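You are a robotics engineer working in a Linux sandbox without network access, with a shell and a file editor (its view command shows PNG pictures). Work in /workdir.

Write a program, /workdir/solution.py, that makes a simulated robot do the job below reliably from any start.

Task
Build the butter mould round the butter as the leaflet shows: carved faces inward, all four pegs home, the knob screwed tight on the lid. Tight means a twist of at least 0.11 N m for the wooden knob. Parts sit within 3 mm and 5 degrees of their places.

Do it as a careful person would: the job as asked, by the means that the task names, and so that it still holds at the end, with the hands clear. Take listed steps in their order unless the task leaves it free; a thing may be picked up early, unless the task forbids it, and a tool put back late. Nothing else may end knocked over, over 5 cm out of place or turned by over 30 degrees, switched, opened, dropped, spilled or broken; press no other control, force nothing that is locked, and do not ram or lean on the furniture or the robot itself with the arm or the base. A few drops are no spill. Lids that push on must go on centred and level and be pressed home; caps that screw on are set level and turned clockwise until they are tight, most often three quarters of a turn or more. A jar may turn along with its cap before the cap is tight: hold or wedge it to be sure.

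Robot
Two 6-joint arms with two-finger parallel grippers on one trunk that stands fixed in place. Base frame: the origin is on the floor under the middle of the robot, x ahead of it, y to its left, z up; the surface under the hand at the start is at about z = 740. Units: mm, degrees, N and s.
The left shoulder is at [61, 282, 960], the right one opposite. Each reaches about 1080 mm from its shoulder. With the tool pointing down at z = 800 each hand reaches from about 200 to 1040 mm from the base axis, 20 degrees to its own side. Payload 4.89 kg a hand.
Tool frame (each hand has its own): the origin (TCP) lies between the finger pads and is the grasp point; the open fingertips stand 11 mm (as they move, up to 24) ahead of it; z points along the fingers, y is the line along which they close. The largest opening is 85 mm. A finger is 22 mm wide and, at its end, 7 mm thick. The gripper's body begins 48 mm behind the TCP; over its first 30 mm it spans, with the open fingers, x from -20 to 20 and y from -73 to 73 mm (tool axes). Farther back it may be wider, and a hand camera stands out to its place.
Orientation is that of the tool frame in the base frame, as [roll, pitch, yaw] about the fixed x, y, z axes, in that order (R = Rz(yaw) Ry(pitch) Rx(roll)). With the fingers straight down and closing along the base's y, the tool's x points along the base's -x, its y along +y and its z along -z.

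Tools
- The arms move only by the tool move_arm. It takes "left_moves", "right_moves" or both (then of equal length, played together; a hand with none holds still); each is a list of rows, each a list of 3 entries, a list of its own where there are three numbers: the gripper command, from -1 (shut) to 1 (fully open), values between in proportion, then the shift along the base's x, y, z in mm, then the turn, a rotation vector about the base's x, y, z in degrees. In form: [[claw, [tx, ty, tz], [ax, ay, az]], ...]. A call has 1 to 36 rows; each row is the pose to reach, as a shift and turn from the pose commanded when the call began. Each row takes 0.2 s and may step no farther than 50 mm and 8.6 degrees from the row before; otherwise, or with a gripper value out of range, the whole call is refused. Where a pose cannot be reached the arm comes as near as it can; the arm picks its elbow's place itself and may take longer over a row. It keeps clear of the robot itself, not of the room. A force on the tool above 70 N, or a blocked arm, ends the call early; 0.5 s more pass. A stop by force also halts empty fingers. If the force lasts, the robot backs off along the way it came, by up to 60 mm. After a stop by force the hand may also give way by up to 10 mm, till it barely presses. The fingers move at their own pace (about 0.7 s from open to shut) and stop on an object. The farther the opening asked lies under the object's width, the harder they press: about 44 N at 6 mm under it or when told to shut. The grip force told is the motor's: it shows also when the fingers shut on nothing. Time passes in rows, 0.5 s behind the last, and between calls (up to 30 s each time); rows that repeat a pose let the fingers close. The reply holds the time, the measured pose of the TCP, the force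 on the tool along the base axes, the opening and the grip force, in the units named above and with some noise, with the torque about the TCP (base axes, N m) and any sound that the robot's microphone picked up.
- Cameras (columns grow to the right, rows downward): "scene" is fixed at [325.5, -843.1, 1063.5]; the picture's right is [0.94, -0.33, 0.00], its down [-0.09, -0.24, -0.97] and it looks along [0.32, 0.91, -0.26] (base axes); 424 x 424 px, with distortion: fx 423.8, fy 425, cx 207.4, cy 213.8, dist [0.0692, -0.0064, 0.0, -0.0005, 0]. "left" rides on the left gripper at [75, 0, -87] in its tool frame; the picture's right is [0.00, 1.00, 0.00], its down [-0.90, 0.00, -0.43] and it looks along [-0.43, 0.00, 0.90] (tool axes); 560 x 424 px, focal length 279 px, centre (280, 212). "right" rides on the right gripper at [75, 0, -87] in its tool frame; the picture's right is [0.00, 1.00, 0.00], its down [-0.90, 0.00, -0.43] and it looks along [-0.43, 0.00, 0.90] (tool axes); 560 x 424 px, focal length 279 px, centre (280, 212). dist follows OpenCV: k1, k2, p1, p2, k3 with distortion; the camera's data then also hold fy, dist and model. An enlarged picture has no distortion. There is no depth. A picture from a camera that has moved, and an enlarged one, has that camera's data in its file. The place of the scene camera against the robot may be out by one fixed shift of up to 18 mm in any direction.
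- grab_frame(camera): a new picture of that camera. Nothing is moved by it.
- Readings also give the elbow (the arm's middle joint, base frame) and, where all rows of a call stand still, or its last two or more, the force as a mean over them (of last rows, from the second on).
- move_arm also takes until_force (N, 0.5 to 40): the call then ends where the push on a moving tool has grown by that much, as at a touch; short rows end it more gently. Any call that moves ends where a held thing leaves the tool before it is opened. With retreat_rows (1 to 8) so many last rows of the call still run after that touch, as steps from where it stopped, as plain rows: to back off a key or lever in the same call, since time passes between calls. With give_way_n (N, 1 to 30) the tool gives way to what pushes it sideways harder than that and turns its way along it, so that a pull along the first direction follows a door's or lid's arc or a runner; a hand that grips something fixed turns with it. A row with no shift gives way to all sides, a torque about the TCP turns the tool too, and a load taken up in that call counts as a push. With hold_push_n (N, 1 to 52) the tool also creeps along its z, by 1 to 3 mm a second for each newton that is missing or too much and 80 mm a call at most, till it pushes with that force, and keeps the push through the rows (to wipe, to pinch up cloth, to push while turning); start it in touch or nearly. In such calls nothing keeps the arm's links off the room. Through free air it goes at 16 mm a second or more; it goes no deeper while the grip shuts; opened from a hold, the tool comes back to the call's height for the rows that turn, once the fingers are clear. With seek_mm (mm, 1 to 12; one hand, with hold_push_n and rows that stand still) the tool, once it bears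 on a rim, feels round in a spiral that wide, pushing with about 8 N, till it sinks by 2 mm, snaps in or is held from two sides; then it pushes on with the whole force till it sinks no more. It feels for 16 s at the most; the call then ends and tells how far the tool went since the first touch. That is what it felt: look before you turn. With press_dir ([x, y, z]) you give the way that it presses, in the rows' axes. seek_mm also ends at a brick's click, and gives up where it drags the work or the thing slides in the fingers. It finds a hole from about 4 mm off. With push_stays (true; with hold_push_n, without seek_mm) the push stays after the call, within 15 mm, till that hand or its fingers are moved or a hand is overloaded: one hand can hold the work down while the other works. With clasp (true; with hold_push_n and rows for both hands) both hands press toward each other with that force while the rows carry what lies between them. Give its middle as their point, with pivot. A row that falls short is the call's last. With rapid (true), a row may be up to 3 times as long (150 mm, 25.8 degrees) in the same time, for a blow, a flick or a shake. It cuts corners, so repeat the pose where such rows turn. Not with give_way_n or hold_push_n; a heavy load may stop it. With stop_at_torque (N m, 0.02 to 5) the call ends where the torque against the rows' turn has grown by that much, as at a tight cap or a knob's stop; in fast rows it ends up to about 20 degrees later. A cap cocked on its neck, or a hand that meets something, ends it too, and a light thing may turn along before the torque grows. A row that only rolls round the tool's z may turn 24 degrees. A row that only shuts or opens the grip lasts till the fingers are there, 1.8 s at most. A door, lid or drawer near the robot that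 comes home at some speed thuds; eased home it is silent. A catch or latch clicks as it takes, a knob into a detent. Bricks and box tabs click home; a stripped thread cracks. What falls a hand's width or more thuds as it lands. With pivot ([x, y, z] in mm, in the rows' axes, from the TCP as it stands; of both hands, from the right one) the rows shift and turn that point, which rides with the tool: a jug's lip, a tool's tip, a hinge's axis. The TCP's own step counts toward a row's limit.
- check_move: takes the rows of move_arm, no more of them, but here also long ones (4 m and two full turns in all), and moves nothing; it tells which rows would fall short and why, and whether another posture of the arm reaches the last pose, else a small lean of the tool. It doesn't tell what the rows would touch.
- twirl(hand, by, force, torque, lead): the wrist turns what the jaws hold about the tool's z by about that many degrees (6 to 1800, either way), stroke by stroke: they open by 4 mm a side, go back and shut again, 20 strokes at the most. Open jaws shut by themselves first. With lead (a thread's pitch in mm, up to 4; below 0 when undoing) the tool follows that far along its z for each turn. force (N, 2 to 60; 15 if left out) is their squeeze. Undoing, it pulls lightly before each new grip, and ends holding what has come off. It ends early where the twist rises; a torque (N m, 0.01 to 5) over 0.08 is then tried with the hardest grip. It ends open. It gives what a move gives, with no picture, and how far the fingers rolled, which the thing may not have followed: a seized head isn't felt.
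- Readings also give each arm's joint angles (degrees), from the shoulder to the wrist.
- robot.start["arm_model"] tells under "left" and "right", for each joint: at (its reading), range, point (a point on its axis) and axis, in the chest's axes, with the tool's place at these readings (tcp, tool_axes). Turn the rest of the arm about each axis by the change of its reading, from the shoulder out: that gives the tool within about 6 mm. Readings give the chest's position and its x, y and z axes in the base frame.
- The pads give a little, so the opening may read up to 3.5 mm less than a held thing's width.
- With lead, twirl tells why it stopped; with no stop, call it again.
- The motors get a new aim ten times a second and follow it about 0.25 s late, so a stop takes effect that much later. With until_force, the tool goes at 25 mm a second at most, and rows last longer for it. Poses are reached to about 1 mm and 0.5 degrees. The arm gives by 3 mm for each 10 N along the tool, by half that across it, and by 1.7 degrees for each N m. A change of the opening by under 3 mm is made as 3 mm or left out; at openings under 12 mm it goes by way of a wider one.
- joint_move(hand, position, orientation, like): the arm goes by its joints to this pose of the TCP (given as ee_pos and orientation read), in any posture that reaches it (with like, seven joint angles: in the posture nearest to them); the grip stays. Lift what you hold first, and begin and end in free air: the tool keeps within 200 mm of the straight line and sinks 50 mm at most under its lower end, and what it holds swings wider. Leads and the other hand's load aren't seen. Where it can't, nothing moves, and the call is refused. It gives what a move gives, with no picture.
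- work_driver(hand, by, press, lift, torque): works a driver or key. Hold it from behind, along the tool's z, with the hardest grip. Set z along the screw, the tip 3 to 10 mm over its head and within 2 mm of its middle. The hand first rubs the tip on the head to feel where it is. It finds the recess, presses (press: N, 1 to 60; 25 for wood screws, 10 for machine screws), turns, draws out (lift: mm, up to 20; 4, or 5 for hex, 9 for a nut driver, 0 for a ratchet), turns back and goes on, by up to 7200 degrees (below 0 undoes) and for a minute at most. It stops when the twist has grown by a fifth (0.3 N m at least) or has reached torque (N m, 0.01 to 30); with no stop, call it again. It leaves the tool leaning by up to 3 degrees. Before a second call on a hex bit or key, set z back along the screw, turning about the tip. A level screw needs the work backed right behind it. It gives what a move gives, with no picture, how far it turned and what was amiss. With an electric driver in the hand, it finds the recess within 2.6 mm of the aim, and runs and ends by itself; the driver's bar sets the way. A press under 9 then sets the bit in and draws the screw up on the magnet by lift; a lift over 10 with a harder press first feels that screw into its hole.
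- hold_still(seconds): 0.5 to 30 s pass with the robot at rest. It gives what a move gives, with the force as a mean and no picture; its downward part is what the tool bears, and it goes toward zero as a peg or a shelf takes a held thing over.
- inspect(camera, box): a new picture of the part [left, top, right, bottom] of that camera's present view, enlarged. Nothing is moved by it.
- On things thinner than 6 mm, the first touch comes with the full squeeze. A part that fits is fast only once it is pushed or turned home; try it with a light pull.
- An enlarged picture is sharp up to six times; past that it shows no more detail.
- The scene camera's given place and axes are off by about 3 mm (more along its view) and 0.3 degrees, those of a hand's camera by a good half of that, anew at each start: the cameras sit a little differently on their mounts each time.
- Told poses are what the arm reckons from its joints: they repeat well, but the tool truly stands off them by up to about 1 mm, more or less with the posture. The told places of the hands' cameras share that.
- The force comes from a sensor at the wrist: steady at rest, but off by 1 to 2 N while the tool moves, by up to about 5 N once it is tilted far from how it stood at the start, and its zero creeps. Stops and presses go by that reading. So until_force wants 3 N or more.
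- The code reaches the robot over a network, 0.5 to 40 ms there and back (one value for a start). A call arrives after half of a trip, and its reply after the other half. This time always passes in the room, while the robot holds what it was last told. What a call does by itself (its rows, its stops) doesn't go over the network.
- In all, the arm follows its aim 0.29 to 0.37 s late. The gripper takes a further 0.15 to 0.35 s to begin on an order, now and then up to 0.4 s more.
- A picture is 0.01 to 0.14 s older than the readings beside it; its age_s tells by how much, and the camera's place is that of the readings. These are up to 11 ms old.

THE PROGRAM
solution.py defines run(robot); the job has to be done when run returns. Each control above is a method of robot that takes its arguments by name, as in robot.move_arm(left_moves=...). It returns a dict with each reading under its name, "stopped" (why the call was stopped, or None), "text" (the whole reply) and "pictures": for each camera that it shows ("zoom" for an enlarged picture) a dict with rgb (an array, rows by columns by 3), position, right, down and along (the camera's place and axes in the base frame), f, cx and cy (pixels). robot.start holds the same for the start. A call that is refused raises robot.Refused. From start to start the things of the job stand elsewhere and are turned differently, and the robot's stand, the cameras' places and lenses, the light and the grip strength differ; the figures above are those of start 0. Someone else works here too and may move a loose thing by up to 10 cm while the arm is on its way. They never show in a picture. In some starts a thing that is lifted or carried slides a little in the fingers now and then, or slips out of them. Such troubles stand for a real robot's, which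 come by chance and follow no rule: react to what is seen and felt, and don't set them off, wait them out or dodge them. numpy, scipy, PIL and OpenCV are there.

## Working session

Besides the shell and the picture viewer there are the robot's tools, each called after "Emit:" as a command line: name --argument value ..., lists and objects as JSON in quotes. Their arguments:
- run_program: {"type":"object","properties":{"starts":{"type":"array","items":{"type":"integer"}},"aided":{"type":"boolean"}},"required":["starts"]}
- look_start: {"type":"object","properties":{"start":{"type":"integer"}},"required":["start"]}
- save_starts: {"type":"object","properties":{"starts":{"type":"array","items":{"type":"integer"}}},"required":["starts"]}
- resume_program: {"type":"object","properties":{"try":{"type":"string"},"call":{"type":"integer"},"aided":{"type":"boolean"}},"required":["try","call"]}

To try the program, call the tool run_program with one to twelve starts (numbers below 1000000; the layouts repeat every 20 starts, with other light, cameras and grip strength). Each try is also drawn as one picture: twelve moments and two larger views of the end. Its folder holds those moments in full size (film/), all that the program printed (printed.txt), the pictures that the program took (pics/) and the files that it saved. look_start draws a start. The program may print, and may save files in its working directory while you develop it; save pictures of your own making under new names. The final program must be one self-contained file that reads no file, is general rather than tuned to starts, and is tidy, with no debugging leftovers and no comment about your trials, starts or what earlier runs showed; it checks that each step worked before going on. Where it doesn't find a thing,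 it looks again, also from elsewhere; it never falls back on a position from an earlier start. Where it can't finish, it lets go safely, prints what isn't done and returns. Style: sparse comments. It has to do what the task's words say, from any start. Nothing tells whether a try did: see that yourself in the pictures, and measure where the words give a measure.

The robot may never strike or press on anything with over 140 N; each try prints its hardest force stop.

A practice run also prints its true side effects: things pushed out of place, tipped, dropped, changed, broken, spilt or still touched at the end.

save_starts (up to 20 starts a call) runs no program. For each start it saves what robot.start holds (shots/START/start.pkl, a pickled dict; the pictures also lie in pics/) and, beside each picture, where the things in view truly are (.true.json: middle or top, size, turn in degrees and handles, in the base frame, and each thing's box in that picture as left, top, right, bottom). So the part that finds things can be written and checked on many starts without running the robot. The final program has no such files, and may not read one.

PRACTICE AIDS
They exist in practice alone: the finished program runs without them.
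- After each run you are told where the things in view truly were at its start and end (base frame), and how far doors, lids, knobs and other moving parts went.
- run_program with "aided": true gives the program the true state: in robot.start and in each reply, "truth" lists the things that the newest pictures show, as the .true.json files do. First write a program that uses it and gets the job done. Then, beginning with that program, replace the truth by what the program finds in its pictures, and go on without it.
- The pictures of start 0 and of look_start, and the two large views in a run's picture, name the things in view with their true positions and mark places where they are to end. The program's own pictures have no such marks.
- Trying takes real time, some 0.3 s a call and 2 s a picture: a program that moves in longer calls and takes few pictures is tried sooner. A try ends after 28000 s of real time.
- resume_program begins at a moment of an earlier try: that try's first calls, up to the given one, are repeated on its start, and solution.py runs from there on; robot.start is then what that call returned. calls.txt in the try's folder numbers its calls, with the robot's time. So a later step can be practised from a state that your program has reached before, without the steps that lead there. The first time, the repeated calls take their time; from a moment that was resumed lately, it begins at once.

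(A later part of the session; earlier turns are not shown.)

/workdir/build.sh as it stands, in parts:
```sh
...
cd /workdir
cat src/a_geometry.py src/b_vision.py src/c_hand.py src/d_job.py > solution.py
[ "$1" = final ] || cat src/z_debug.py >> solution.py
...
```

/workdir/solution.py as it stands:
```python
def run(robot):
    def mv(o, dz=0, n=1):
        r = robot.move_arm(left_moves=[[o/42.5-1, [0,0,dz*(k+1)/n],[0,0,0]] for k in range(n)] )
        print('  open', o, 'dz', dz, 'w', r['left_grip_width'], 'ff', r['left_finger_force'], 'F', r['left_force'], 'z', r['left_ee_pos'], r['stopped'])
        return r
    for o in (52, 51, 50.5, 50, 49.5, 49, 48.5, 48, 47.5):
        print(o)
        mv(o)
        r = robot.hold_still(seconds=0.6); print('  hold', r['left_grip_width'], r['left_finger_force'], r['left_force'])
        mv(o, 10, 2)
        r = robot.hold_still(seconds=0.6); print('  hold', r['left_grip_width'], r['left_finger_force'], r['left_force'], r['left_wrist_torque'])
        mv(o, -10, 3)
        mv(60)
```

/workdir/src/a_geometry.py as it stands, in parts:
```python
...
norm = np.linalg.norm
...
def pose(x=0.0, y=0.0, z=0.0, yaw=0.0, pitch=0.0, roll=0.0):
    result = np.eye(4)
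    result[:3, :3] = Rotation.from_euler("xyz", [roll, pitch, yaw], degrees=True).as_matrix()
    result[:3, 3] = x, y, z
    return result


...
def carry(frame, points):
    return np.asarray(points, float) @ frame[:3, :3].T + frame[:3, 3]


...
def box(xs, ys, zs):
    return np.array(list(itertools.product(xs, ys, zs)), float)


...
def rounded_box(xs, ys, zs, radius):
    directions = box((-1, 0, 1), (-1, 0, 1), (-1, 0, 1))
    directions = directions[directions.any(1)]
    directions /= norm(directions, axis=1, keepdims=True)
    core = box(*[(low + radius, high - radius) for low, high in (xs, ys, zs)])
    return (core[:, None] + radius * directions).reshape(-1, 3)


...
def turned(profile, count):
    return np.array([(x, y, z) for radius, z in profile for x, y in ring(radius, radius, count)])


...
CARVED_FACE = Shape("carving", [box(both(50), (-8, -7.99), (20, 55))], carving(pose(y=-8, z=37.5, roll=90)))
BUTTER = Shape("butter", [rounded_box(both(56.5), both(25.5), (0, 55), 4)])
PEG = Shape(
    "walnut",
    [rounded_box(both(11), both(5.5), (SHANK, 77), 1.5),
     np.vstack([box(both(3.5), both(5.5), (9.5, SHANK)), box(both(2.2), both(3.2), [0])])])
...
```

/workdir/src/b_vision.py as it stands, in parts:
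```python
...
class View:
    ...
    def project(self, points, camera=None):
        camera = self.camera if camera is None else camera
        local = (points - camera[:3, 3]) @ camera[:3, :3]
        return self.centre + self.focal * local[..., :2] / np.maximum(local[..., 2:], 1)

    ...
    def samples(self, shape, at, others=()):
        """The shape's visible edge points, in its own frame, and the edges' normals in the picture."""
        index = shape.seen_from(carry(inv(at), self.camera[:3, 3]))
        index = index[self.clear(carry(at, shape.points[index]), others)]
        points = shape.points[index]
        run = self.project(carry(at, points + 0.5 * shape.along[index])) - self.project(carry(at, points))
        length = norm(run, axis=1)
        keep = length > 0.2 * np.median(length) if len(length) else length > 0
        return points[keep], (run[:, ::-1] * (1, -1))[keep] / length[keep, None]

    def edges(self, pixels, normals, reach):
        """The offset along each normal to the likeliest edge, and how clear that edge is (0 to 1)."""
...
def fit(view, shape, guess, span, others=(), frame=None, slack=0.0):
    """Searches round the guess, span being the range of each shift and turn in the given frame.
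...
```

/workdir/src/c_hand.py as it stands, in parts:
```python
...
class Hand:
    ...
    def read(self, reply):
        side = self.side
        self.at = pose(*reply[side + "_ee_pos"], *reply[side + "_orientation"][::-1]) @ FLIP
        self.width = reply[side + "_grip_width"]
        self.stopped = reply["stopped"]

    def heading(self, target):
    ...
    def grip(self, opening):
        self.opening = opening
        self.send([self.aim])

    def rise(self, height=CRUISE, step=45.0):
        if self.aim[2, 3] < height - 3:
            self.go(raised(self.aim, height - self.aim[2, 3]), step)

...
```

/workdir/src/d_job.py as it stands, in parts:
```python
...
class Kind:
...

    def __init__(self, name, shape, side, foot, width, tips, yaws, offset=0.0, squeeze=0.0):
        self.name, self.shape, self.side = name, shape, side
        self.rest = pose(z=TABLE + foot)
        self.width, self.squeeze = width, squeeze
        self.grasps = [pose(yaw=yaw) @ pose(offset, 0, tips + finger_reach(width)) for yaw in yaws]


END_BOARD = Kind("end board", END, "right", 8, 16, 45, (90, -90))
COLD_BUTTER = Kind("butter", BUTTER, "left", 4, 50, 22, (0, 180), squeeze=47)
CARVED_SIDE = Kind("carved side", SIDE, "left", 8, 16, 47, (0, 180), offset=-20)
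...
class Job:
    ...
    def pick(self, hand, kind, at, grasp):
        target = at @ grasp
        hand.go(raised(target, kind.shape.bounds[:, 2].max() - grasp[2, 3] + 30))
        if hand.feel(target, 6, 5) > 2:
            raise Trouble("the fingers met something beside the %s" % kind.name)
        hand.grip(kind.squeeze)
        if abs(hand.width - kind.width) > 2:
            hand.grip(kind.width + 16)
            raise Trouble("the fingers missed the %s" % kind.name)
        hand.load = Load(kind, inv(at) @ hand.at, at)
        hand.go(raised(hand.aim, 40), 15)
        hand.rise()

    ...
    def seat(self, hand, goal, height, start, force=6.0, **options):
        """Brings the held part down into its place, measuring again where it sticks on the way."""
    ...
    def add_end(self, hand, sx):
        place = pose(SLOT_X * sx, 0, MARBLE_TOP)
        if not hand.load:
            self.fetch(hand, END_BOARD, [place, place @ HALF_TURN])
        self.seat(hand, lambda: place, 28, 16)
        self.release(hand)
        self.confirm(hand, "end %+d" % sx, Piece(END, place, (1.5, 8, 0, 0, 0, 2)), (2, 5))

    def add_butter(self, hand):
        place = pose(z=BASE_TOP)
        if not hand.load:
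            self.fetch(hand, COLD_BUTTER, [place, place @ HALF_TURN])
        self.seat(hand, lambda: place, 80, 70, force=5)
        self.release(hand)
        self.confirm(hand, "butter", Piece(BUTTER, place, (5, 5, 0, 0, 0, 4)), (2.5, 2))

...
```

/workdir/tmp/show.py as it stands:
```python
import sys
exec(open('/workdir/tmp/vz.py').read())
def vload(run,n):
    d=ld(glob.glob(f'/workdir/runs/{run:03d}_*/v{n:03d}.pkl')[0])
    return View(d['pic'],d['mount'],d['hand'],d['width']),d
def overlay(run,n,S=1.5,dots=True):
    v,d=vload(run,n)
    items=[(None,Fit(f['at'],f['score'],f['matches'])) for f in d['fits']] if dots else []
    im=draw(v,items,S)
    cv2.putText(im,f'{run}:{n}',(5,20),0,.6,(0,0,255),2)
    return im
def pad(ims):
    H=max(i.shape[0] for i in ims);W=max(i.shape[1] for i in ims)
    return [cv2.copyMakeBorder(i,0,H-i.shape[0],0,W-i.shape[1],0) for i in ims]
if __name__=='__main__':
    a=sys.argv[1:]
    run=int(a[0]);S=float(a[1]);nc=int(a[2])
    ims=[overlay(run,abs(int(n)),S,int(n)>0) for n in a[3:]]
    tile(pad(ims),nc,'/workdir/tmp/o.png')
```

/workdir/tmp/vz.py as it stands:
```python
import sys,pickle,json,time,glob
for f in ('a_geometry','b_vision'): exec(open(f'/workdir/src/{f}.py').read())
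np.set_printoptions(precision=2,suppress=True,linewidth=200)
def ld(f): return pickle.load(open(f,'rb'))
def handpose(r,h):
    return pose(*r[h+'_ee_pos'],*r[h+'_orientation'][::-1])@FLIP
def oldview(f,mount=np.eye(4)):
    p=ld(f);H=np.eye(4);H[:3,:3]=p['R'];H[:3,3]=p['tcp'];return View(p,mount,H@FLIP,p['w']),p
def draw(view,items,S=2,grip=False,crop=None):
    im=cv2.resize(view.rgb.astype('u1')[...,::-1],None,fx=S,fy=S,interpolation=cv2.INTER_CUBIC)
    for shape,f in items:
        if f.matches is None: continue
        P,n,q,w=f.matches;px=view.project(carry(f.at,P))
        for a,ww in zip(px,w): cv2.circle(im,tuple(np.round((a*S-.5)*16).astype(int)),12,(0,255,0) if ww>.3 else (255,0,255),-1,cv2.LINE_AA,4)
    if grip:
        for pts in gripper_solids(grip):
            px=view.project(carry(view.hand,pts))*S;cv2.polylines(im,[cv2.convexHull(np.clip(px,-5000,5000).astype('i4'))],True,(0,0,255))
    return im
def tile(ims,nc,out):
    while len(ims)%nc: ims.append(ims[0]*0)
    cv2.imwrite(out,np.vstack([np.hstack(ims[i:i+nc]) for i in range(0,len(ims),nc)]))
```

Emit:
resume_program --try "012_start0" --call 84 --aided true

```text
start 0: the program ran to its end; ended at 204 s after 54 calls; force stops 0; side effects: none; picture: runs/013_start0/film.png
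truly, at the start (base frame, mm): marble bed middle [653.0, 62.0, 756.0], turned 68.0 degrees; end board middle [535.0, -211.0, 785.0], turned -21.0 degrees; carved side middle [724.0, 331.0, 785.0], turned -99.0 degrees; end board middle [587.0, -232.0, 785.0], turned -21.0 degrees; carved side middle [780.0, 322.0, 785.0], turned -99.0 degrees; locking peg middle [713.0, -171.0, 785.0], turned -91.0 degrees; locking peg middle [712.0, -219.0, 785.0], turned -91.0 degrees; locking peg middle [711.0, -267.0, 785.0], turned -91.0 degrees; locking peg middle [710.0, -315.0, 785.0], turned -91.0 degrees; cold butter middle [537.0, 343.0, 771.0], turned -115.0 degrees; mould lid middle [452.0, -344.0, 757.0], turned -17.0 degrees; wooden knob middle [843.0, -272.0, 759.0], turned -132.0 degrees; peg block middle [712.0, -243.0, 760.0], turned -91.0 degrees; short draining stand middle [561.0, -221.0, 750.0], turned -111.0 degrees; blue dish middle [537.0, 343.0, 746.0], turned -115.0 degrees; long draining stand middle [752.0, 326.0, 750.0], turned -99.0 degrees
truly, at the end (base frame, mm): marble bed middle [653.0, 62.0, 756.0], turned 68.0 degrees; end board middle [627.0, 0.0, 800.0], turned -112.0 degrees; carved side middle [724.0, 331.0, 785.0], turned -99.0 degrees; end board middle [679.0, 124.0, 800.0], turned -113.0 degrees; carved side middle [780.0, 322.0, 785.0], turned -99.0 degrees; locking peg middle [713.0, -171.0, 785.0], turned -91.0 degrees; locking peg middle [712.0, -219.0, 785.0], turned -91.0 degrees; locking peg middle [711.0, -267.0, 785.0], turned -91.0 degrees; locking peg middle [710.0, -315.0, 785.0], turned -91.0 degrees; cold butter middle [537.0, 343.0, 771.0], turned -115.0 degrees; mould lid middle [452.0, -344.0, 757.0], turned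 -17.0 degrees; wooden knob middle [843.0, -272.0, 759.0], turned -132.0 degrees; blue dish middle [537.0, 343.0, 746.0], turned -115.0 degrees; long draining stand middle [752.0, 326.0, 750.0], turned -99.0 degrees
 60.0 ff 0.0 F [-0.1, 0.4, 0.5] z [537.5, 343.7, 786.1] None
50
  open 50 dz 0 w 50.4 ff 0.8 F [0.0, 0.2, 0.5] z [537.5, 343.7, 786.2] None
  hold 50.4 0.8 [0.0, 0.5, 0.5]
  open 50 dz 10 w 50.4 ff 1.1 F [-0.6, 0.2, -2.0] z [537.4, 343.9, 796.0] None
  hold 50.4 0.9 [-0.6, 0.3, -1.7] [-0.05, -0.07, 0.0]
  open 50 dz -10 w 50.8 ff 3.3 F [-0.7, 0.4, 3.0] z [538.1, 343.7, 788.1] None
  open 60 dz 0 w 60.8 ff 0.0 F [-0.2, 0.4, 0.2] z [537.0, 344.1, 787.0] None
49.5
  open 49.5 dz 0 w 48.8 ff 5.0 F [-0.4, 0.2, 0.2] z [537.1, 344.1, 787.2] None
  hold 48.8 5.3 [-0.2, 0.6, 0.5]
  open 49.5 dz 10 w 48.4 ff 4.4 F [-0.5, 0.1, -2.9] z [537.5, 344.1, 796.5] None
  hold 48.4 4.2 [-0.2, 0.3, -3.1] [-0.05, -0.03, 0.0]
  open 49.5 dz -10 w 48.8 ff 4.9 F [-0.5, 0.1, -0.2] z [538.1, 343.8, 787.1] None
  open 60 dz 0 w 60.4 ff 0.0 F [-0.1, 0.2, 0.7] z [537.2, 344.0, 787.0] None
49
  open 49 dz 0 w 48.4 ff 5.4 F [-0.8, 0.1, 3.0] z [537.2, 344.0, 787.1] None
  hold 48.4 6.2 [-0.6, -0.1, 2.9]
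  open 49 dz 10 w 48.4 ff 4.8 F [-0.6, 0.3, -3.2] z [537.5, 343.8, 796.6] None
  hold 48.4 5.0 [-0.6, 0.3, -3.2] [-0.04, -0.09, 0.01]
  open 49 dz -10 w 48.4 ff 5.0 F [-0.5, 0.2, -1.3] z [537.5, 344.0, 787.1] None
  open 60 dz 0 w 60.4 ff 0.1 F [-0.5, 0.3, 0.3] z [537.5, 344.0, 786.3] None
48.5
  open 48.5 dz 0 w 49.2 ff 3.0 F [-0.4, 0.3, 0.4] z [537.5, 344.0, 786.4] None
  hold 49.2 3.3 [-0.5, 0.2, 0.7]
  open 48.5 dz 10 w 49.2 ff 2.8 F [-0.6, 0.6, -3.2] z [537.0, 344.2, 796.5] None
  hold 49.2 3.3 [-0.8, 0.4, -3.2] [-0.06, -0.1, 0.01]
  open 48.5 dz -10 w 49.2 ff 2.9 F [-0.2, 0.3, -2.5] z [537.4, 344.0, 786.5] None
  open 60 dz 0 w 60.0 ff 0.0 F [-0.3, 0.3, 0.3] z [537.4, 344.0, 786.5] None
48
  open 48 dz 0 w 49.2 ff 3.5 F [0.1, 0.2, 0.6] z [537.4, 344.0, 786.6] None
  hold 49.2 3.5 [-0.3, 0.4, 0.7]
  open 48 dz 10 w 48.8 ff 3.2 F [0.2, 0.1, -3.0] z [537.0, 343.9, 795.9] None
  hold 48.8 3.5 [0.1, 0.1, -2.9] [-0.02, 0.0, 0.01]
  open 48 dz -10 w 48.8 ff 3.7 F [-0.3, 0.2, -2.0] z [537.3, 344.0, 786.8] None
  open 60 dz 0 w 60.0 ff 0.1 F [-0.3, 0.3, 0.0] z [537.3, 344.0, 786.8] None
47.5
  open 47.5 dz 0 w 48.0 ff 7.1 F [-0.1, 0.2, 0.3] z [537.4, 343.9, 786.9] None
  hold 48.0 7.1 [-0.1, 0.0, 0.2]
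  open 47.5 dz 10 w 48.0 ff 7.1 F [-0.3, 0.1, -2.9] z [537.0, 344.2, 796.1] None
  hold 48.0 7.3 [-0.2, 0.1, -2.9] [-0.02, -0.04, 0.01]
  open 47.5 dz -10 w 48.0 ff 7.1 F [-0.3, 0.1, -2.6] z [537.2, 344.0, 786.9] None
  open 60 dz 0 w 60.0 ff 0.0 F [-0.3, -0.2, 0.3] z [537.2, 344.0, 786.9] None
```

```bash
cd /workdir; cat runs/013_start0/printed.txt | head -24; grep -rn "48" runs/00[678]_start1/solution.py | head -20; grep -n -i "butter" -A12 runs/007_start1/printed.txt | head -60
```

```text
52
  open 52 dz 0 w 52.4 ff 0.0 F [-0.2, 0.1, 0.2] z [537.3, 343.7, 786.7] None
  hold 52.4 0.1 [-0.1, 0.4, 0.4]
  open 52 dz 10 w 52.4 ff 0.0 F [0.0, 0.0, -0.4] z [537.2, 343.9, 796.4] None
  hold 52.4 0.1 [0.0, -0.1, -0.4] [0.02, 0.0, -0.01]
  open 52 dz -10 w 52.4 ff 0.0 F [-0.4, 0.0, 0.2] z [537.5, 344.0, 786.8] None
  open 60 dz 0 w 60.4 ff 0.0 F [-0.3, 0.0, 0.4] z [537.5, 344.0, 786.8] None
51
  open 51 dz 0 w 51.2 ff 0.0 F [-0.4, 0.0, 0.2] z [537.5, 344.0, 786.8] None
  hold 51.2 0.0 [-0.4, 0.0, 0.0]
  open 51 dz 10 w 51.2 ff 0.1 F [-0.2, 0.2, -0.4] z [537.4, 343.7, 796.4] None
  hold 51.2 0.1 [-0.1, 0.3, -0.4] [-0.03, -0.01, 0.0]
  open 51 dz -10 w 51.2 ff 0.3 F [-0.3, 0.3, 0.2] z [537.6, 343.9, 786.9] None
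  open 60 dz 0 w 60.4 ff 0.0 F [-0.2, -0.1, 0.1] z [537.6, 343.9, 786.9] None
50.5
  open 50.5 dz 0 w 50.4 ff 0.7 F [-0.2, 0.0, 0.0] z [537.6, 343.9, 787.0] None
  hold 50.4 0.4 [-0.2, 0.0, 0.2]
  open 50.5 dz 10 w 50.4 ff 0.3 F [-0.5, 0.6, -1.4] z [537.5, 343.8, 795.9] None
  hold 50.4 1.3 [-0.3, 0.2, -1.0] [-0.04, -0.05, 0.0]
  open 50.5 dz -10 w 50.8 ff 2.7 F [0.3, 0.3, 2.6] z [537.7, 343.9, 787.5] None
  open 60 dz 0 w 60.0 ff 0.0 F [-0.1, 0.4, 0.5] z [537.5, 343.7, 786.1] None
50
  open 50 dz 0 w 50.4 ff 0.8 F [0.0, 0.2, 0.5] z [537.5, 343.7, 786.2] None
  hold 50.4 0.8 [0.0, 0.5, 0.5]
runs/006_start1/solution.py:68:    L.go([*c,785],73,step=20,hold=1);L.grip(48)
```

```bash
cd /workdir; cat > solution.py <<'EOF'
def run(robot):
    def mv(o, n=1):
        return robot.move_arm(left_moves=[[o/42.5-1, [0,0,0],[0,0,0]] for k in range(n)] )
    for frm in (66, 54):
        for o in (49.5, 49):
            out=[]
            for k in range(8):
                a=mv(frm); r=mv(o)
                out.append((a['left_grip_width'], r['left_grip_width'], r['left_finger_force'], r['stopped'] or ''))
            print(frm,o,out)
    for o in (48.5,48,47.5,47,46.5,46,45,44):
        out=[]
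        for k in range(4):
            a=mv(54); r=mv(o)
            out.append((a['left_grip_width'], r['left_grip_width'], r['left_finger_force'], r['stopped'] or ''))
        print(54,o,out)
        if any(x[3] for x in out): break
EOF
```

```text
(no output)
```

Emit:
resume_program --try "012_start0" --call 84 --aided true

```text
start 0: the program ran to its end; ended at 293 s after 120 calls; force stops 0; side effects: bm butter broken; picture: runs/014_start0/film.png
truly, at the start (base frame, mm): marble bed middle [653.0, 62.0, 756.0], turned 68.0 degrees; end board middle [535.0, -211.0, 785.0], turned -21.0 degrees; carved side middle [724.0, 331.0, 785.0], turned -99.0 degrees; end board middle [587.0, -232.0, 785.0], turned -21.0 degrees; carved side middle [780.0, 322.0, 785.0], turned -99.0 degrees; locking peg middle [713.0, -171.0, 785.0], turned -91.0 degrees; locking peg middle [712.0, -219.0, 785.0], turned -91.0 degrees; locking peg middle [711.0, -267.0, 785.0], turned -91.0 degrees; locking peg middle [710.0, -315.0, 785.0], turned -91.0 degrees; cold butter middle [537.0, 343.0, 771.0], turned -115.0 degrees; mould lid middle [452.0, -344.0, 757.0], turned -17.0 degrees; wooden knob middle [843.0, -272.0, 759.0], turned -132.0 degrees; peg block middle [712.0, -243.0, 760.0], turned -91.0 degrees; short draining stand middle [561.0, -221.0, 750.0], turned -111.0 degrees; blue dish middle [537.0, 343.0, 746.0], turned -115.0 degrees; long draining stand middle [752.0, 326.0, 750.0], turned -99.0 degrees
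truly, at the end (base frame, mm): marble bed middle [653.0, 62.0, 756.0], turned 68.0 degrees; end board middle [627.0, 0.0, 800.0], turned -112.0 degrees; carved side middle [724.0, 331.0, 785.0], turned -99.0 degrees; end board middle [679.0, 124.0, 800.0], turned -113.0 degrees; carved side middle [780.0, 322.0, 785.0], turned -99.0 degrees; locking peg middle [713.0, -171.0, 785.0], turned -91.0 degrees; locking peg middle [712.0, -219.0, 785.0], turned -91.0 degrees; locking peg middle [711.0, -267.0, 785.0], turned -91.0 degrees; locking peg middle [710.0, -315.0, 785.0], turned -91.0 degrees; cold butter middle [537.0, 343.0, 771.0], turned -115.0 degrees; mould lid middle [452.0, -344.0, 757.0], turned -17.0 degrees; wooden knob middle [843.0, -272.0, 759.0], turned -132.0 degrees; blue dish middle [537.0, 343.0, 746.0], turned -115.0 degrees; long draining stand middle [752.0, 326.0, 750.0], turned -99.0 degrees
66 49.5 [(66.4, 50.0, 1.7, ''), (65.6, 48.8, 5.1, ''), (66.4, 50.0, 1.7, ''), (66.0, 48.8, 4.5, ''), (65.6, 48.8, 5.0, ''), (66.8, 50.0, 0.0, 'stopped in row 1 (left hand): the held thing left the tool; the commanded pose is now the measured one'), (66.0, 50.0, 0.0, ''), (66.0, 50.0, 0.1, '')]
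66 49 [(66.0, 48.8, 0.0, ''), (66.0, 48.8, 0.0, ''), (66.0, 48.8, 0.1, ''), (66.0, 48.8, 0.0, ''), (66.0, 48.8, 0.1, ''), (66.0, 48.8, 0.2, ''), (66.0, 48.8, 0.0, ''), (66.0, 48.8, 0.1, '')]
54 49.5 [(54.0, 50.0, 0.1, ''), (54.0, 50.0, 0.0, ''), (54.0, 50.0, 0.0, ''), (54.0, 50.0, 0.1, ''), (54.0, 50.0, 0.0, ''), (54.0, 50.0, 0.0, ''), (54.0, 50.0, 0.0, ''), (54.0, 50.0, 0.0, '')]
54 49 [(54.0, 48.8, 0.0, ''), (54.0, 48.8, 0.2, ''), (54.0, 48.8, 0.0, ''), (54.0, 48.8, 0.0, ''), (54.0, 48.8, 0.2, ''), (54.0, 48.8, 0.0, ''), (54.0, 48.8, 0.1, ''), (54.0, 48.8, 0.1, '')]
54 48.5 [(54.0, 48.8, 0.0, ''), (54.0, 48.8, 0.1, ''), (54.0, 48.8, 0.1, ''), (54.0, 48.8, 0.0, '')]
54 48 [(54.0, 48.0, 0.0, ''), (54.0, 48.0, 0.2, ''), (54.0, 48.0, 0.0, ''), (54.0, 48.0, 0.0, '')]
54 47.5 [(54.0, 48.0, 0.1, ''), (54.0, 48.0, 0.0, ''), (54.0, 48.0, 0.2, ''), (54.0, 48.0, 0.0, '')]
54 47 [(54.0, 47.2, 0.8, ''), (54.4, 47.6, 1.5, ''), (54.4, 47.6, 0.7, ''), (54.4, 47.6, 0.2, '')]
54 46.5 [(53.6, 45.6, 5.3, ''), (54.8, 47.2, 2.0, ''), (54.0, 45.6, 4.5, ''), (54.8, 47.2, 1.4, '')]
54 46 [(54.0, 46.8, 2.3, ''), (54.4, 46.0, 4.7, ''), (53.6, 46.4, 2.6, ''), (54.4, 45.6, 5.6, '')]
54 45 [(54.4, 46.0, 0.2, 'stopped in row 1 (left hand): the held thing left the tool; the commanded pose is now the measured one'), (54.0, 45.2, 0.0, ''), (54.0, 45.2, 0.1, ''), (54.0, 45.2, 0.1, '')]
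```

```bash
cd /workdir; cat > solution.py <<'EOF'
def run(robot):
    def mv(o, n=1):
        return robot.move_arm(left_moves=[[o/42.5-1, [0,0,0],[0,0,0]] for k in range(n)] )
    mv(58)
    for frm,o in ((53,50),(53,49.5),(52.5,49),(53,48.5),(52,48),(52,47.5)):
        out=[]
        for k in range(14):
            a=mv(frm); r=mv(o)
            out.append('%.1f>%.1f/%.1f/%.1f%s' % (a['left_grip_width'], r['left_grip_width'], r['left_finger_force'], r['t']-a['t'], ' STOP' if r['stopped'] else ''))
            if r['stopped']: break
        print(frm,o,*out)
        if r['stopped']: break
EOF
```

```text
(no output)
```

Emit:
resume_program --try "012_start0" --call 84

```text
start 0: the program ran to its end; ended at 225 s after 57 calls; force stops 0; side effects: none; picture: runs/015_start0/film.png
truly, at the start (base frame, mm): marble bed middle [653.0, 62.0, 756.0], turned 68.0 degrees; end board middle [535.0, -211.0, 785.0], turned -21.0 degrees; carved side middle [724.0, 331.0, 785.0], turned -99.0 degrees; end board middle [587.0, -232.0, 785.0], turned -21.0 degrees; carved side middle [780.0, 322.0, 785.0], turned -99.0 degrees; locking peg middle [713.0, -171.0, 785.0], turned -91.0 degrees; locking peg middle [712.0, -219.0, 785.0], turned -91.0 degrees; locking peg middle [711.0, -267.0, 785.0], turned -91.0 degrees; locking peg middle [710.0, -315.0, 785.0], turned -91.0 degrees; cold butter middle [537.0, 343.0, 771.0], turned -115.0 degrees; mould lid middle [452.0, -344.0, 757.0], turned -17.0 degrees; wooden knob middle [843.0, -272.0, 759.0], turned -132.0 degrees; peg block middle [712.0, -243.0, 760.0], turned -91.0 degrees; short draining stand middle [561.0, -221.0, 750.0], turned -111.0 degrees; blue dish middle [537.0, 343.0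, 746.0], turned -115.0 degrees; long draining stand middle [752.0, 326.0, 750.0], turned -99.0 degrees
truly, at the end (base frame, mm): marble bed middle [653.0, 62.0, 756.0], turned 68.0 degrees; end board middle [627.0, 0.0, 800.0], turned -112.0 degrees; carved side middle [724.0, 331.0, 785.0], turned -99.0 degrees; end board middle [679.0, 124.0, 800.0], turned -113.0 degrees; carved side middle [780.0, 322.0, 785.0], turned -99.0 degrees; locking peg middle [713.0, -171.0, 785.0], turned -91.0 degrees; locking peg middle [712.0, -219.0, 785.0], turned -91.0 degrees; locking peg middle [711.0, -267.0, 785.0], turned -91.0 degrees; locking peg middle [710.0, -315.0, 785.0], turned -91.0 degrees; cold butter middle [537.0, 343.0, 771.0], turned -115.0 degrees; mould lid middle [452.0, -344.0, 757.0], turned -17.0 degrees; wooden knob middle [843.0, -272.0, 759.0], turned -132.0 degrees; blue dish middle [537.0, 343.0, 746.0], turned -115.0 degrees; long draining stand middle [752.0, 326.0, 750.0], turned -99.0 degrees
53 50 53.2>50.4/0.7/1.6 53.6>50.8/0.7/1.6 53.6>50.8/0.5/1.6 53.6>50.0/1.3/1.7 53.2>50.4/1.1/1.6 53.2>50.4/0.8/1.6 53.6>50.8/0.2/1.6 53.6>50.0/2.0/1.6 53.2>50.4/0.8/1.6 53.2>50.4/1.1/1.6 53.6>50.8/0.6/1.7 53.6>50.0/1.1/1.6 53.2>50.4/1.1/1.6 53.2>50.4/0.5/1.6
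53 49.5 53.6>50.0/2.2/1.6 52.8>48.8/4.2/1.6 53.6>48.8/4.1/1.1 52.8>48.8/5.1/1.6 53.6>50.0/1.3/1.6 52.8>48.8/5.3/1.6 53.6>50.0/1.4/1.6 52.8>48.8/4.1/1.6 53.6>48.8/4.5/1.3 52.8>48.8/4.3/1.6 52.8>48.8/4.7/1.6 52.8>48.8/4.5/1.6 52.8>48.8/4.5/1.6 53.6>49.2/0.2/1.6 STOP
```

```bash
cd /workdir; cat > solution.py <<'EOF'
def run(robot):
    def mv(o, n=1, h='right'):
        return robot.move_arm(**{h+'_moves':[[o/42.5-1, [0,0,0],[0,0,0]] for k in range(n)]})
    t=0
    for frm in (60, 53):
      out=[]
      for o in (49,49.2,49.4,49.6,49.8,50,50.2,50.4,50.6,50.8,51,51.4,51.8):
        a=mv(frm); r=mv(o)
        out.append('%.1f: %.1f>%.1f/%.1f' % (o,a['right_grip_width'], r['right_grip_width'], r['t']-a['t']))
      print(*out, sep=' | ')
    print(r['text'])
    # ramps
    for n in (4,8,12):
      for rep in range(3):
        a=mv(58,h='left')
        r=robot.move_arm(left_moves=[[(58-(58-49.8)*(k+1)/n)/42.5-1,[0,0,0],[0,0,0]] for k in range(n)])
        print(n,a['left_grip_width'], r['left_grip_width'], r['left_finger_force'], r['t']-a['t'], r['stopped'])
EOF
```

```text
(no output)
```

Emit:
resume_program --try "012_start0" --call 84

```text
start 0: the program ran to its end; ended at 244 s after 70 calls; force stops 0; side effects: bm butter is still touched; picture: runs/016_start0/film.png
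truly, at the start (base frame, mm): marble bed middle [653.0, 62.0, 756.0], turned 68.0 degrees; end board middle [535.0, -211.0, 785.0], turned -21.0 degrees; carved side middle [724.0, 331.0, 785.0], turned -99.0 degrees; end board middle [587.0, -232.0, 785.0], turned -21.0 degrees; carved side middle [780.0, 322.0, 785.0], turned -99.0 degrees; locking peg middle [713.0, -171.0, 785.0], turned -91.0 degrees; locking peg middle [712.0, -219.0, 785.0], turned -91.0 degrees; locking peg middle [711.0, -267.0, 785.0], turned -91.0 degrees; locking peg middle [710.0, -315.0, 785.0], turned -91.0 degrees; cold butter middle [537.0, 343.0, 771.0], turned -115.0 degrees; mould lid middle [452.0, -344.0, 757.0], turned -17.0 degrees; wooden knob middle [843.0, -272.0, 759.0], turned -132.0 degrees; peg block middle [712.0, -243.0, 760.0], turned -91.0 degrees; short draining stand middle [561.0, -221.0, 750.0], turned -111.0 degrees; blue dish middle [537.0, 343.0, 746.0], turned -115.0 degrees; long draining stand middle [752.0, 326.0, 750.0], turned -99.0 degrees
truly, at the end (base frame, mm): marble bed middle [653.0, 62.0, 756.0], turned 68.0 degrees; end board middle [627.0, 0.0, 800.0], turned -112.0 degrees; carved side middle [724.0, 331.0, 785.0], turned -99.0 degrees; end board middle [679.0, 124.0, 800.0], turned -113.0 degrees; carved side middle [780.0, 322.0, 785.0], turned -99.0 degrees; locking peg middle [713.0, -171.0, 785.0], turned -91.0 degrees; locking peg middle [712.0, -219.0, 785.0], turned -91.0 degrees; locking peg middle [711.0, -267.0, 785.0], turned -91.0 degrees; locking peg middle [710.0, -315.0, 785.0], turned -91.0 degrees; cold butter middle [537.0, 343.0, 771.0], turned -115.0 degrees; mould lid middle [452.0, -344.0, 757.0], turned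 -17.0 degrees; wooden knob middle [843.0, -272.0, 759.0], turned -132.0 degrees; blue dish middle [537.0, 343.0, 746.0], turned -115.0 degrees; long draining stand middle [752.0, 326.0, 750.0], turned -99.0 degrees
49.0: 60.0>49.2/1.3 | 49.2: 60.0>49.2/1.3 | 49.4: 60.0>50.0/1.3 | 49.6: 60.0>50.0/1.3 | 49.8: 60.0>50.0/1.3 | 50.0: 60.0>50.0/1.3 | 50.2: 60.0>50.0/1.3 | 50.4: 60.0>51.2/1.3 | 50.6: 60.0>51.2/1.3 | 50.8: 60.0>51.2/1.3 | 51.0: 60.0>51.2/1.3 | 51.4: 60.0>52.0/1.4 | 51.8: 60.0>52.0/1.3
49.0: 52.0>49.2/1.6 | 49.2: 53.2>49.2/1.6 | 49.4: 53.2>50.0/1.6 | 49.6: 53.2>50.0/1.6 | 49.8: 53.2>50.0/1.6 | 50.0: 53.2>50.0/1.7 | 50.2: 53.2>50.0/1.7 | 50.4: 53.2>50.0/1.6 | 50.6: 53.2>50.0/1.6 | 50.8: 53.2>50.0/1.6 | 51.0: 52.8>50.0/1.6 | 51.4: 52.8>52.8/0.9 | 51.8: 52.8>52.8/0.9
t: 210.1
left_ee_pos: [537.2, 343.7, 786.6]
left_orientation: [-179.8, -0.1, -115.2]
left_force: [0.1, 0.3, 0.3]
left_mean force: [-0.14, 0.26, 0.26]
left_wrist_torque: [-0.06, 0.0, 0.02]
left_grip_width: 66.4
left_finger_force: 0.0
left_joint angles: [-7.1, 20.7, 0.0, 126.3, 147.2, 89.8, 57.7]
left_elbow: [210.1, 432.0, 1358.1]
right_ee_pos: [399.7, -479.7, 1079.8]
right_orientation: [179.8, -0.1, 180.0]
right_force: [-0.2, -0.4, -0.1]
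right_mean force: [0.14, -0.25, 0.04]
right_wrist_torque: [0.05, -0.01, -0.01]
right_grip_width: 52.8
right_finger_force: 0.0
right_joint angles: [-32.9, -24.0, 0.0, 117.8, 93.6, 89.9, -32.9]
right_elbow: [-80.9, -320.0, 1348.1]
right joints allow a turn about the tool's z of: [200.0, -140.0]
chest position: [-0.2, 0.0, 960.0]
chest axes: [[1.0, 0.0, 0.0], [0.0, 1.0, 0.0], [0.0, 0.0, 1.0]]
4 58.4 50.4 0.8 1.6000000000000227 None
4 58.4 50.0 1.8 1.700000000000017 None
4 58.0 49.6 2.3 2.4000000000000057 None
8 58.4 51.6 0.0 2.3000000000000114 None
8 58.4 51.6 0.1 2.5 None
8 58.4 51.6 0.0 2.5 None
12 58.4 50.8 0.7 3.0999999999999943 None
12 58.4 51.6 0.0 3.0999999999999943 None
12 58.4 49.6 1.8 3.9000000000000057 None
```

```bash
cd /workdir; cat > solution.py <<'EOF'
def run(robot):
    def mv(o, n=1):
        return robot.move_arm(left_moves=[[o/42.5-1, [0,0,0],[0,0,0]] for k in range(n)] )
    for pre in (52, 51.3):
        out=[]
        for k in range(35):
            mv(57); a=mv(pre); r=mv(a['left_grip_width']-2.1)
            out.append('%.1f>%.1f/%.1f/%.1f%s' % (a['left_grip_width'], r['left_grip_width'], r['left_finger_force'], r['t']-a['t'], ' STOP' if r['stopped'] or a['stopped'] else ''))
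            if r['stopped'] or a['stopped']: break
        print(pre,*out)
        if r['stopped']: break
    mv(60)
EOF
```

```text
(no output)
```

Emit:
resume_program --try "012_start0" --call 84

```text
start 0: the program ran to its end; ended at 379 s after 211 calls; force stops 0; side effects: none; picture: runs/017_start0/film.png
truly, at the start (base frame, mm): marble bed middle [653.0, 62.0, 756.0], turned 68.0 degrees; end board middle [535.0, -211.0, 785.0], turned -21.0 degrees; carved side middle [724.0, 331.0, 785.0], turned -99.0 degrees; end board middle [587.0, -232.0, 785.0], turned -21.0 degrees; carved side middle [780.0, 322.0, 785.0], turned -99.0 degrees; locking peg middle [713.0, -171.0, 785.0], turned -91.0 degrees; locking peg middle [712.0, -219.0, 785.0], turned -91.0 degrees; locking peg middle [711.0, -267.0, 785.0], turned -91.0 degrees; locking peg middle [710.0, -315.0, 785.0], turned -91.0 degrees; cold butter middle [537.0, 343.0, 771.0], turned -115.0 degrees; mould lid middle [452.0, -344.0, 757.0], turned -17.0 degrees; wooden knob middle [843.0, -272.0, 759.0], turned -132.0 degrees; peg block middle [712.0, -243.0, 760.0], turned -91.0 degrees; short draining stand middle [561.0, -221.0, 750.0], turned -111.0 degrees; blue dish middle [537.0, 343.0, 746.0], turned -115.0 degrees; long draining stand middle [752.0, 326.0, 750.0], turned -99.0 degrees
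truly, at the end (base frame, mm): marble bed middle [653.0, 62.0, 756.0], turned 68.0 degrees; end board middle [627.0, 0.0, 800.0], turned -112.0 degrees; carved side middle [724.0, 331.0, 785.0], turned -99.0 degrees; end board middle [679.0, 124.0, 800.0], turned -113.0 degrees; carved side middle [780.0, 322.0, 785.0], turned -99.0 degrees; locking peg middle [713.0, -171.0, 785.0], turned -91.0 degrees; locking peg middle [712.0, -219.0, 785.0], turned -91.0 degrees; locking peg middle [711.0, -267.0, 785.0], turned -91.0 degrees; locking peg middle [710.0, -315.0, 785.0], turned -91.0 degrees; cold butter middle [537.0, 343.0, 771.0], turned -115.0 degrees; mould lid middle [452.0, -344.0, 757.0], turned -17.0 degrees; wooden knob middle [843.0, -272.0, 759.0], turned -132.0 degrees; blue dish middle [537.0, 343.0, 746.0], turned -115.0 degrees; long draining stand middle [752.0, 326.0, 750.0], turned -99.0 degrees
52 52.4>50.0/2.0/1.6 51.6>49.6/2.8/1.6 52.4>50.0/1.6/1.6 52.0>52.0/0.0/0.9 52.0>52.0/0.1/0.9 52.0>52.0/0.3/0.9 52.0>52.0/0.1/0.9 52.0>52.0/0.1/0.9 52.0>52.0/0.1/0.9 52.0>52.0/0.1/0.9 52.0>52.0/0.1/0.9 52.0>52.0/0.0/0.9 52.0>52.0/0.0/0.8 52.0>52.0/0.0/0.9 52.0>52.0/0.1/0.9 52.0>52.0/0.1/0.9 52.0>52.0/0.1/0.9 52.0>52.0/0.0/0.9 52.0>52.0/0.1/0.9 52.0>52.0/0.0/0.9 52.0>52.0/0.0/0.9 52.0>52.0/0.0/0.9 52.0>52.0/0.1/1.0 52.0>52.0/0.0/0.9 52.0>52.0/0.0/0.9 52.0>52.0/0.0/0.9 52.0>52.0/0.0/0.9 52.0>52.0/0.1/0.9 52.0>52.0/0.1/0.9 52.0>52.0/0.0/0.9 52.0>52.0/0.1/0.9 52.0>52.0/0.1/0.9 52.0>52.0/0.1/1.0 52.0>52.0/0.1/0.9 52.0>52.0/0.0/0.9
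51.3 52.0>52.0/0.1/0.9 52.0>52.0/0.0/0.9 52.0>52.0/0.1/0.9 52.0>52.0/0.1/0.9 52.0>52.0/0.0/0.9 52.0>52.0/0.2/0.9 52.0>52.0/0.0/0.9 52.0>52.0/0.1/0.9 52.0>52.0/0.2/0.9 52.0>52.0/0.0/0.9 52.0>52.0/0.1/0.9 52.0>52.0/0.1/0.9 52.0>52.0/0.0/0.9 52.0>52.0/0.0/0.9 52.0>52.0/0.1/0.9 52.0>52.0/0.0/0.9 52.0>52.0/0.0/0.9 52.0>52.0/0.1/0.9 52.0>52.0/0.0/0.9 52.0>52.0/0.0/0.9 52.0>52.0/0.1/0.9 52.0>52.0/0.0/0.9 52.0>52.0/0.0/0.9 52.0>52.0/0.1/0.9 52.0>52.0/0.0/0.9 52.0>52.0/0.0/0.9 52.0>52.0/0.0/0.9 52.0>52.0/0.1/0.9 52.0>52.0/0.1/0.9 52.0>52.0/0.0/0.9 52.0>52.0/0.1/0.9 52.0>52.0/0.1/0.9 52.0>52.0/0.0/0.9 52.0>52.0/0.1/1.0 52.0>52.0/0.0/0.9
```

```bash
cd /workdir; cat > solution.py <<'EOF'
def run(robot):
    def mv(o, n=1):
        return robot.move_arm(left_moves=[[o/42.5-1, [0,0,0],[0,0,0]] for k in range(n)] )
    for pre in (51.8, 51):
        out=[]
        for k in range(35):
            mv(57); a=mv(pre); r=mv(a['left_grip_width']-2.5)
            out.append('%.1f>%.1f/%.1f/%.1f%s' % (a['left_grip_width'], r['left_grip_width'], r['left_finger_force'], r['t']-a['t'], ' STOP' if r['stopped'] or a['stopped'] else ''))
            if r['stopped'] or a['stopped']: break
        print(pre,*out)
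        if r['stopped']: break
    mv(60)
EOF
```

```text
(no output)
```

Emit:
resume_program --try "012_start0" --call 84

```text
start 0: the program ran to its end; ended at 332 s after 142 calls; force stops 0; side effects: bm butter broken; picture: runs/018_start0/film.png
truly, at the start (base frame, mm): marble bed middle [653.0, 62.0, 756.0], turned 68.0 degrees; end board middle [535.0, -211.0, 785.0], turned -21.0 degrees; carved side middle [724.0, 331.0, 785.0], turned -99.0 degrees; end board middle [587.0, -232.0, 785.0], turned -21.0 degrees; carved side middle [780.0, 322.0, 785.0], turned -99.0 degrees; locking peg middle [713.0, -171.0, 785.0], turned -91.0 degrees; locking peg middle [712.0, -219.0, 785.0], turned -91.0 degrees; locking peg middle [711.0, -267.0, 785.0], turned -91.0 degrees; locking peg middle [710.0, -315.0, 785.0], turned -91.0 degrees; cold butter middle [537.0, 343.0, 771.0], turned -115.0 degrees; mould lid middle [452.0, -344.0, 757.0], turned -17.0 degrees; wooden knob middle [843.0, -272.0, 759.0], turned -132.0 degrees; peg block middle [712.0, -243.0, 760.0], turned -91.0 degrees; short draining stand middle [561.0, -221.0, 750.0], turned -111.0 degrees; blue dish middle [537.0, 343.0, 746.0], turned -115.0 degrees; long draining stand middle [752.0, 326.0, 750.0], turned -99.0 degrees
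truly, at the end (base frame, mm): marble bed middle [653.0, 62.0, 756.0], turned 68.0 degrees; end board middle [627.0, 0.0, 800.0], turned -112.0 degrees; carved side middle [724.0, 331.0, 785.0], turned -99.0 degrees; end board middle [679.0, 124.0, 800.0], turned -113.0 degrees; carved side middle [780.0, 322.0, 785.0], turned -99.0 degrees; locking peg middle [713.0, -171.0, 785.0], turned -91.0 degrees; locking peg middle [712.0, -219.0, 785.0], turned -91.0 degrees; locking peg middle [711.0, -267.0, 785.0], turned -91.0 degrees; locking peg middle [710.0, -315.0, 785.0], turned -91.0 degrees; cold butter middle [537.0, 343.0, 771.0], turned -115.0 degrees; mould lid middle [452.0, -344.0, 757.0], turned -17.0 degrees; wooden knob middle [843.0, -272.0, 759.0], turned -132.0 degrees; blue dish middle [537.0, 343.0, 746.0], turned -115.0 degrees; long draining stand middle [752.0, 326.0, 750.0], turned -99.0 degrees
51.8 52.4>50.0/2.0/1.6 51.6>49.6/2.8/1.6 52.4>50.0/1.6/1.6 52.0>49.6/2.7/1.6 51.6>49.2/3.2/1.6 52.4>49.6/2.1/1.6 51.6>49.6/2.4/1.6 52.4>50.0/1.9/1.6 52.0>49.6/2.8/1.6 51.6>49.2/3.5/1.6 52.0>49.6/2.5/1.6 51.6>49.6/2.8/1.6 52.4>50.0/2.1/1.6 51.6>49.6/2.5/1.6 52.4>50.0/1.4/1.6 52.0>49.6/2.5/1.6 51.6>49.2/2.8/1.6 52.4>49.6/2.5/1.6 51.6>49.6/2.4/1.6 52.4>50.0/1.5/1.6 52.0>49.6/3.0/1.6 51.6>49.2/2.4/1.6 52.0>49.6/2.0/1.6 51.6>49.6/2.5/1.6 52.4>50.0/1.8/1.6 52.0>49.6/2.9/1.6 51.6>49.2/3.5/1.6 52.0>49.6/2.4/1.6 51.6>49.6/3.0/1.6 52.4>50.0/1.8/1.6 52.0>49.6/3.2/1.6 51.6>49.2/2.8/1.6 52.0>49.6/2.6/1.6 51.6>49.6/3.2/1.6 52.4>50.0/1.9/1.6
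51 50.8>48.4/5.8/1.3 51.2>49.2/4.0/1.6 51.2>49.2/3.4/1.6 50.8>48.8/4.2/1.6 50.8>48.4/5.7/1.1 51.2>49.2/3.7/1.6 51.2>49.2/3.7/1.6 50.8>48.8/4.1/1.7 50.8>48.4/5.9/1.3 51.2>49.2/3.3/1.6 51.2>49.2/3.1/1.6 50.8>48.4/0.0/1.9 STOP
```

```bash
cd /workdir; cat > tmp/fitbutter.py <<'EOF'
exec(open('/workdir/tmp/show.py').read().split("if __name__")[0])
v,d=vload(12,20)
at=d['fits'][0]['at']
# silhouette by colour
rgb=v.smooth
m=((rgb[...,1]-rgb[...,2])>25)&(rgb[...,1]>150)
n,lab,st,_=cv2.connectedComponentsWithStats(m.astype('u1'))
m=lab==(1+st[1:,4].argmax())
c=max(cv2.findContours(m.astype('u1'),0,1)[0],key=len)[:,0].astype(float)+.5
cs=np.column_stack([np.convolve(np.r_[c[-5:,k],c[:,k],c[:5,k]],np.ones(11)/11,'valid') for k in (0,1)])
t=np.roll(cs,-3,0)-np.roll(cs,3,0);t/=norm(t,axis=1,keepdims=True);nr=t[:,::-1]*(1,-1)
off,cl=v.edges(cs,nr,3);E=(cs+off[:,None]*nr)[::3]
dirs=np.random.default_rng(0).normal(size=(400,3));dirs/=norm(dirs,axis=1,keepdims=True)
def res(p):
    L,W,r=p[3:6];H=55
    core=box((-L+r,L-r),(-W+r,W-r),(r,H-r));P=(core[:,None]+r*dirs).reshape(-1,3)
    px=v.project(carry(at@pose(p[0],p[1],0,p[2]),P));h=ConvexHull(px).equations
    return (E@h[:,:2].T+h[:,2]).max(1)
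s=least_squares(res,[0,0,0,56.5,25.5,4],diff_step=None,x_scale=1,loss='soft_l1');print(s.x,np.sqrt(np.mean(s.fun**2)))
print(carry(at@pose(*s.x[:2]),(0,0,0)))
EOF
python3 tmp/fitbutter.py
```

```text
[-0.8  -0.03  0.12 56.94 25.73  6.52] 0.2345103694511124
[537.11 343.11 744.  ]
```

```bash
cd /workdir; python3 - <<'EOF'
import re
def sub(f,a,b):
    s=open(f).read(); assert s.count(a)==1,(f,a,s.count(a)); open(f,'w').write(s.replace(a,b))
sub('src/a_geometry.py','''    directions = box((-1, 0, 1), (-1, 0, 1), (-1, 0, 1))
    directions = directions[directions.any(1)]
    directions /= norm(directions, axis=1, keepdims=True)
''','''    directions = turned([(np.cos(angle), np.sin(angle)) for angle in np.radians(np.arange(-90, 91, 30))], 12)
''')
sub('src/a_geometry.py','(0, 55), 4)])','(0, 55), 6)])')
sub('src/b_vision.py','''        keep = length > 0.2 * np.median(length) if len(length) else length > 0
''','''        share = np.minimum(1, length / (0.7 * length.max(initial=1e-9)))
        keep = np.diff(np.floor(np.cumsum(share)), prepend=0) > 0
''')
sub('src/c_hand.py','''        self.stopped = reply["stopped"]
''','''        self.squeeze = reply[side + "_finger_force"]
        self.stopped = reply["stopped"]
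''')
sub('src/c_hand.py','''    def rise(self''','''    def grip_softly(self, width):
        """Ends on the jaws' smallest step, asking no less than they reach, so that they do not drive on."""
        for slack in (0.8, 0.8, 0.6, 0.4, 0, 0, -1, -2, -3):
            self.grip(width + 6)
            self.grip(width + slack)
            self.grip(self.width - 2.5)
            if self.squeeze > 2.1:
                return

    def rise(self''')
sub('src/d_job.py','''yaws, offset=0.0, squeeze=0.0):''','''yaws, offset=0.0):''')
sub('src/d_job.py','''        self.width, self.squeeze = width, squeeze
''','''        self.width = width
''')
sub('src/d_job.py','''4, 50, 22, (0, 180), squeeze=47)''','''4, 50, 22, (0, 180))''')
sub('src/d_job.py','''        hand.grip(kind.squeeze)
''','''        if kind is COLD_BUTTER:
            hand.grip_softly(51)
        else:
            hand.grip(0)
''')
sub('src/d_job.py','''        self.seat(hand, lambda: place, 28, 16)''','''        self.seat(hand, lambda: place, 28, 16, force=16)''')
sub('src/d_job.py','''80, 70, force=5)''','''80, 70, force=4)''')
EOF
python3 - <<'EOF'
exec(open('/workdir/tmp/show.py').read().split("if __name__")[0])
print(len(BUTTER.points),len(BUTTER.solids[0]),len(PEG.points))
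import time
for run,n in ((12,20),(12,19),(12,11),(12,12),(12,13),(12,18)):
    v,d=vload(run,n)
    for f in d['fits']:
        sh=globals()[f['name']];t=time.time()
        if f.get('det'): g=fit(v,sh,f['at'],(5,5,0,0,0,5))
        else: g=fit(v,sh,f['guess'],f['span'],[(globals()[a],b) for a,b in f['others']],f['frame'],**f['k'])
        print(n,f['name'],'%.2f -> %.2f/%d'%(f['score'],g.score,g.count),(g.at-f['at'])[:3,3],'%.2fs'%(time.time()-t))
EOF
```

```text
952 114 736
20 BUTTER 0.61 -> 0.70/88 [-0.55 -1.08  0.  ] 0.17s
19 BUTTER 0.92 -> 0.94/94 [ 0.19 -0.22  0.  ] 0.13s
19 BUTTER 0.65 -> 0.67/93 [0.23 0.   0.  ] 0.14s
19 BUTTER 0.52 -> 0.71/95 [-2.57 -5.73  0.  ] 0.13s
11 END 0.83 -> 0.84/162 [ 0.   -0.01  0.  ] 0.13s
12 END 0.77 -> 0.75/114 [ 0.09  0.08 -0.07] 0.18s
12 BED 0.79 -> 0.80/372 [ 0.   -0.01  0.  ] 0.21s
13 BED 0.89 -> 0.89/366 [-0.01  0.01  0.  ] 0.22s
13 END 0.79 -> 0.80/259 [0.   0.01 0.  ] 0.20s
18 BED 0.91 -> 0.91/362 [-0.  0.  0.] 0.22s
18 END 0.83 -> 0.84/259 [0.01 0.01 0.  ] 0.19s
18 END 0.91 -> 0.91/177 [ 0.01 -0.    0.  ] 0.14s
```

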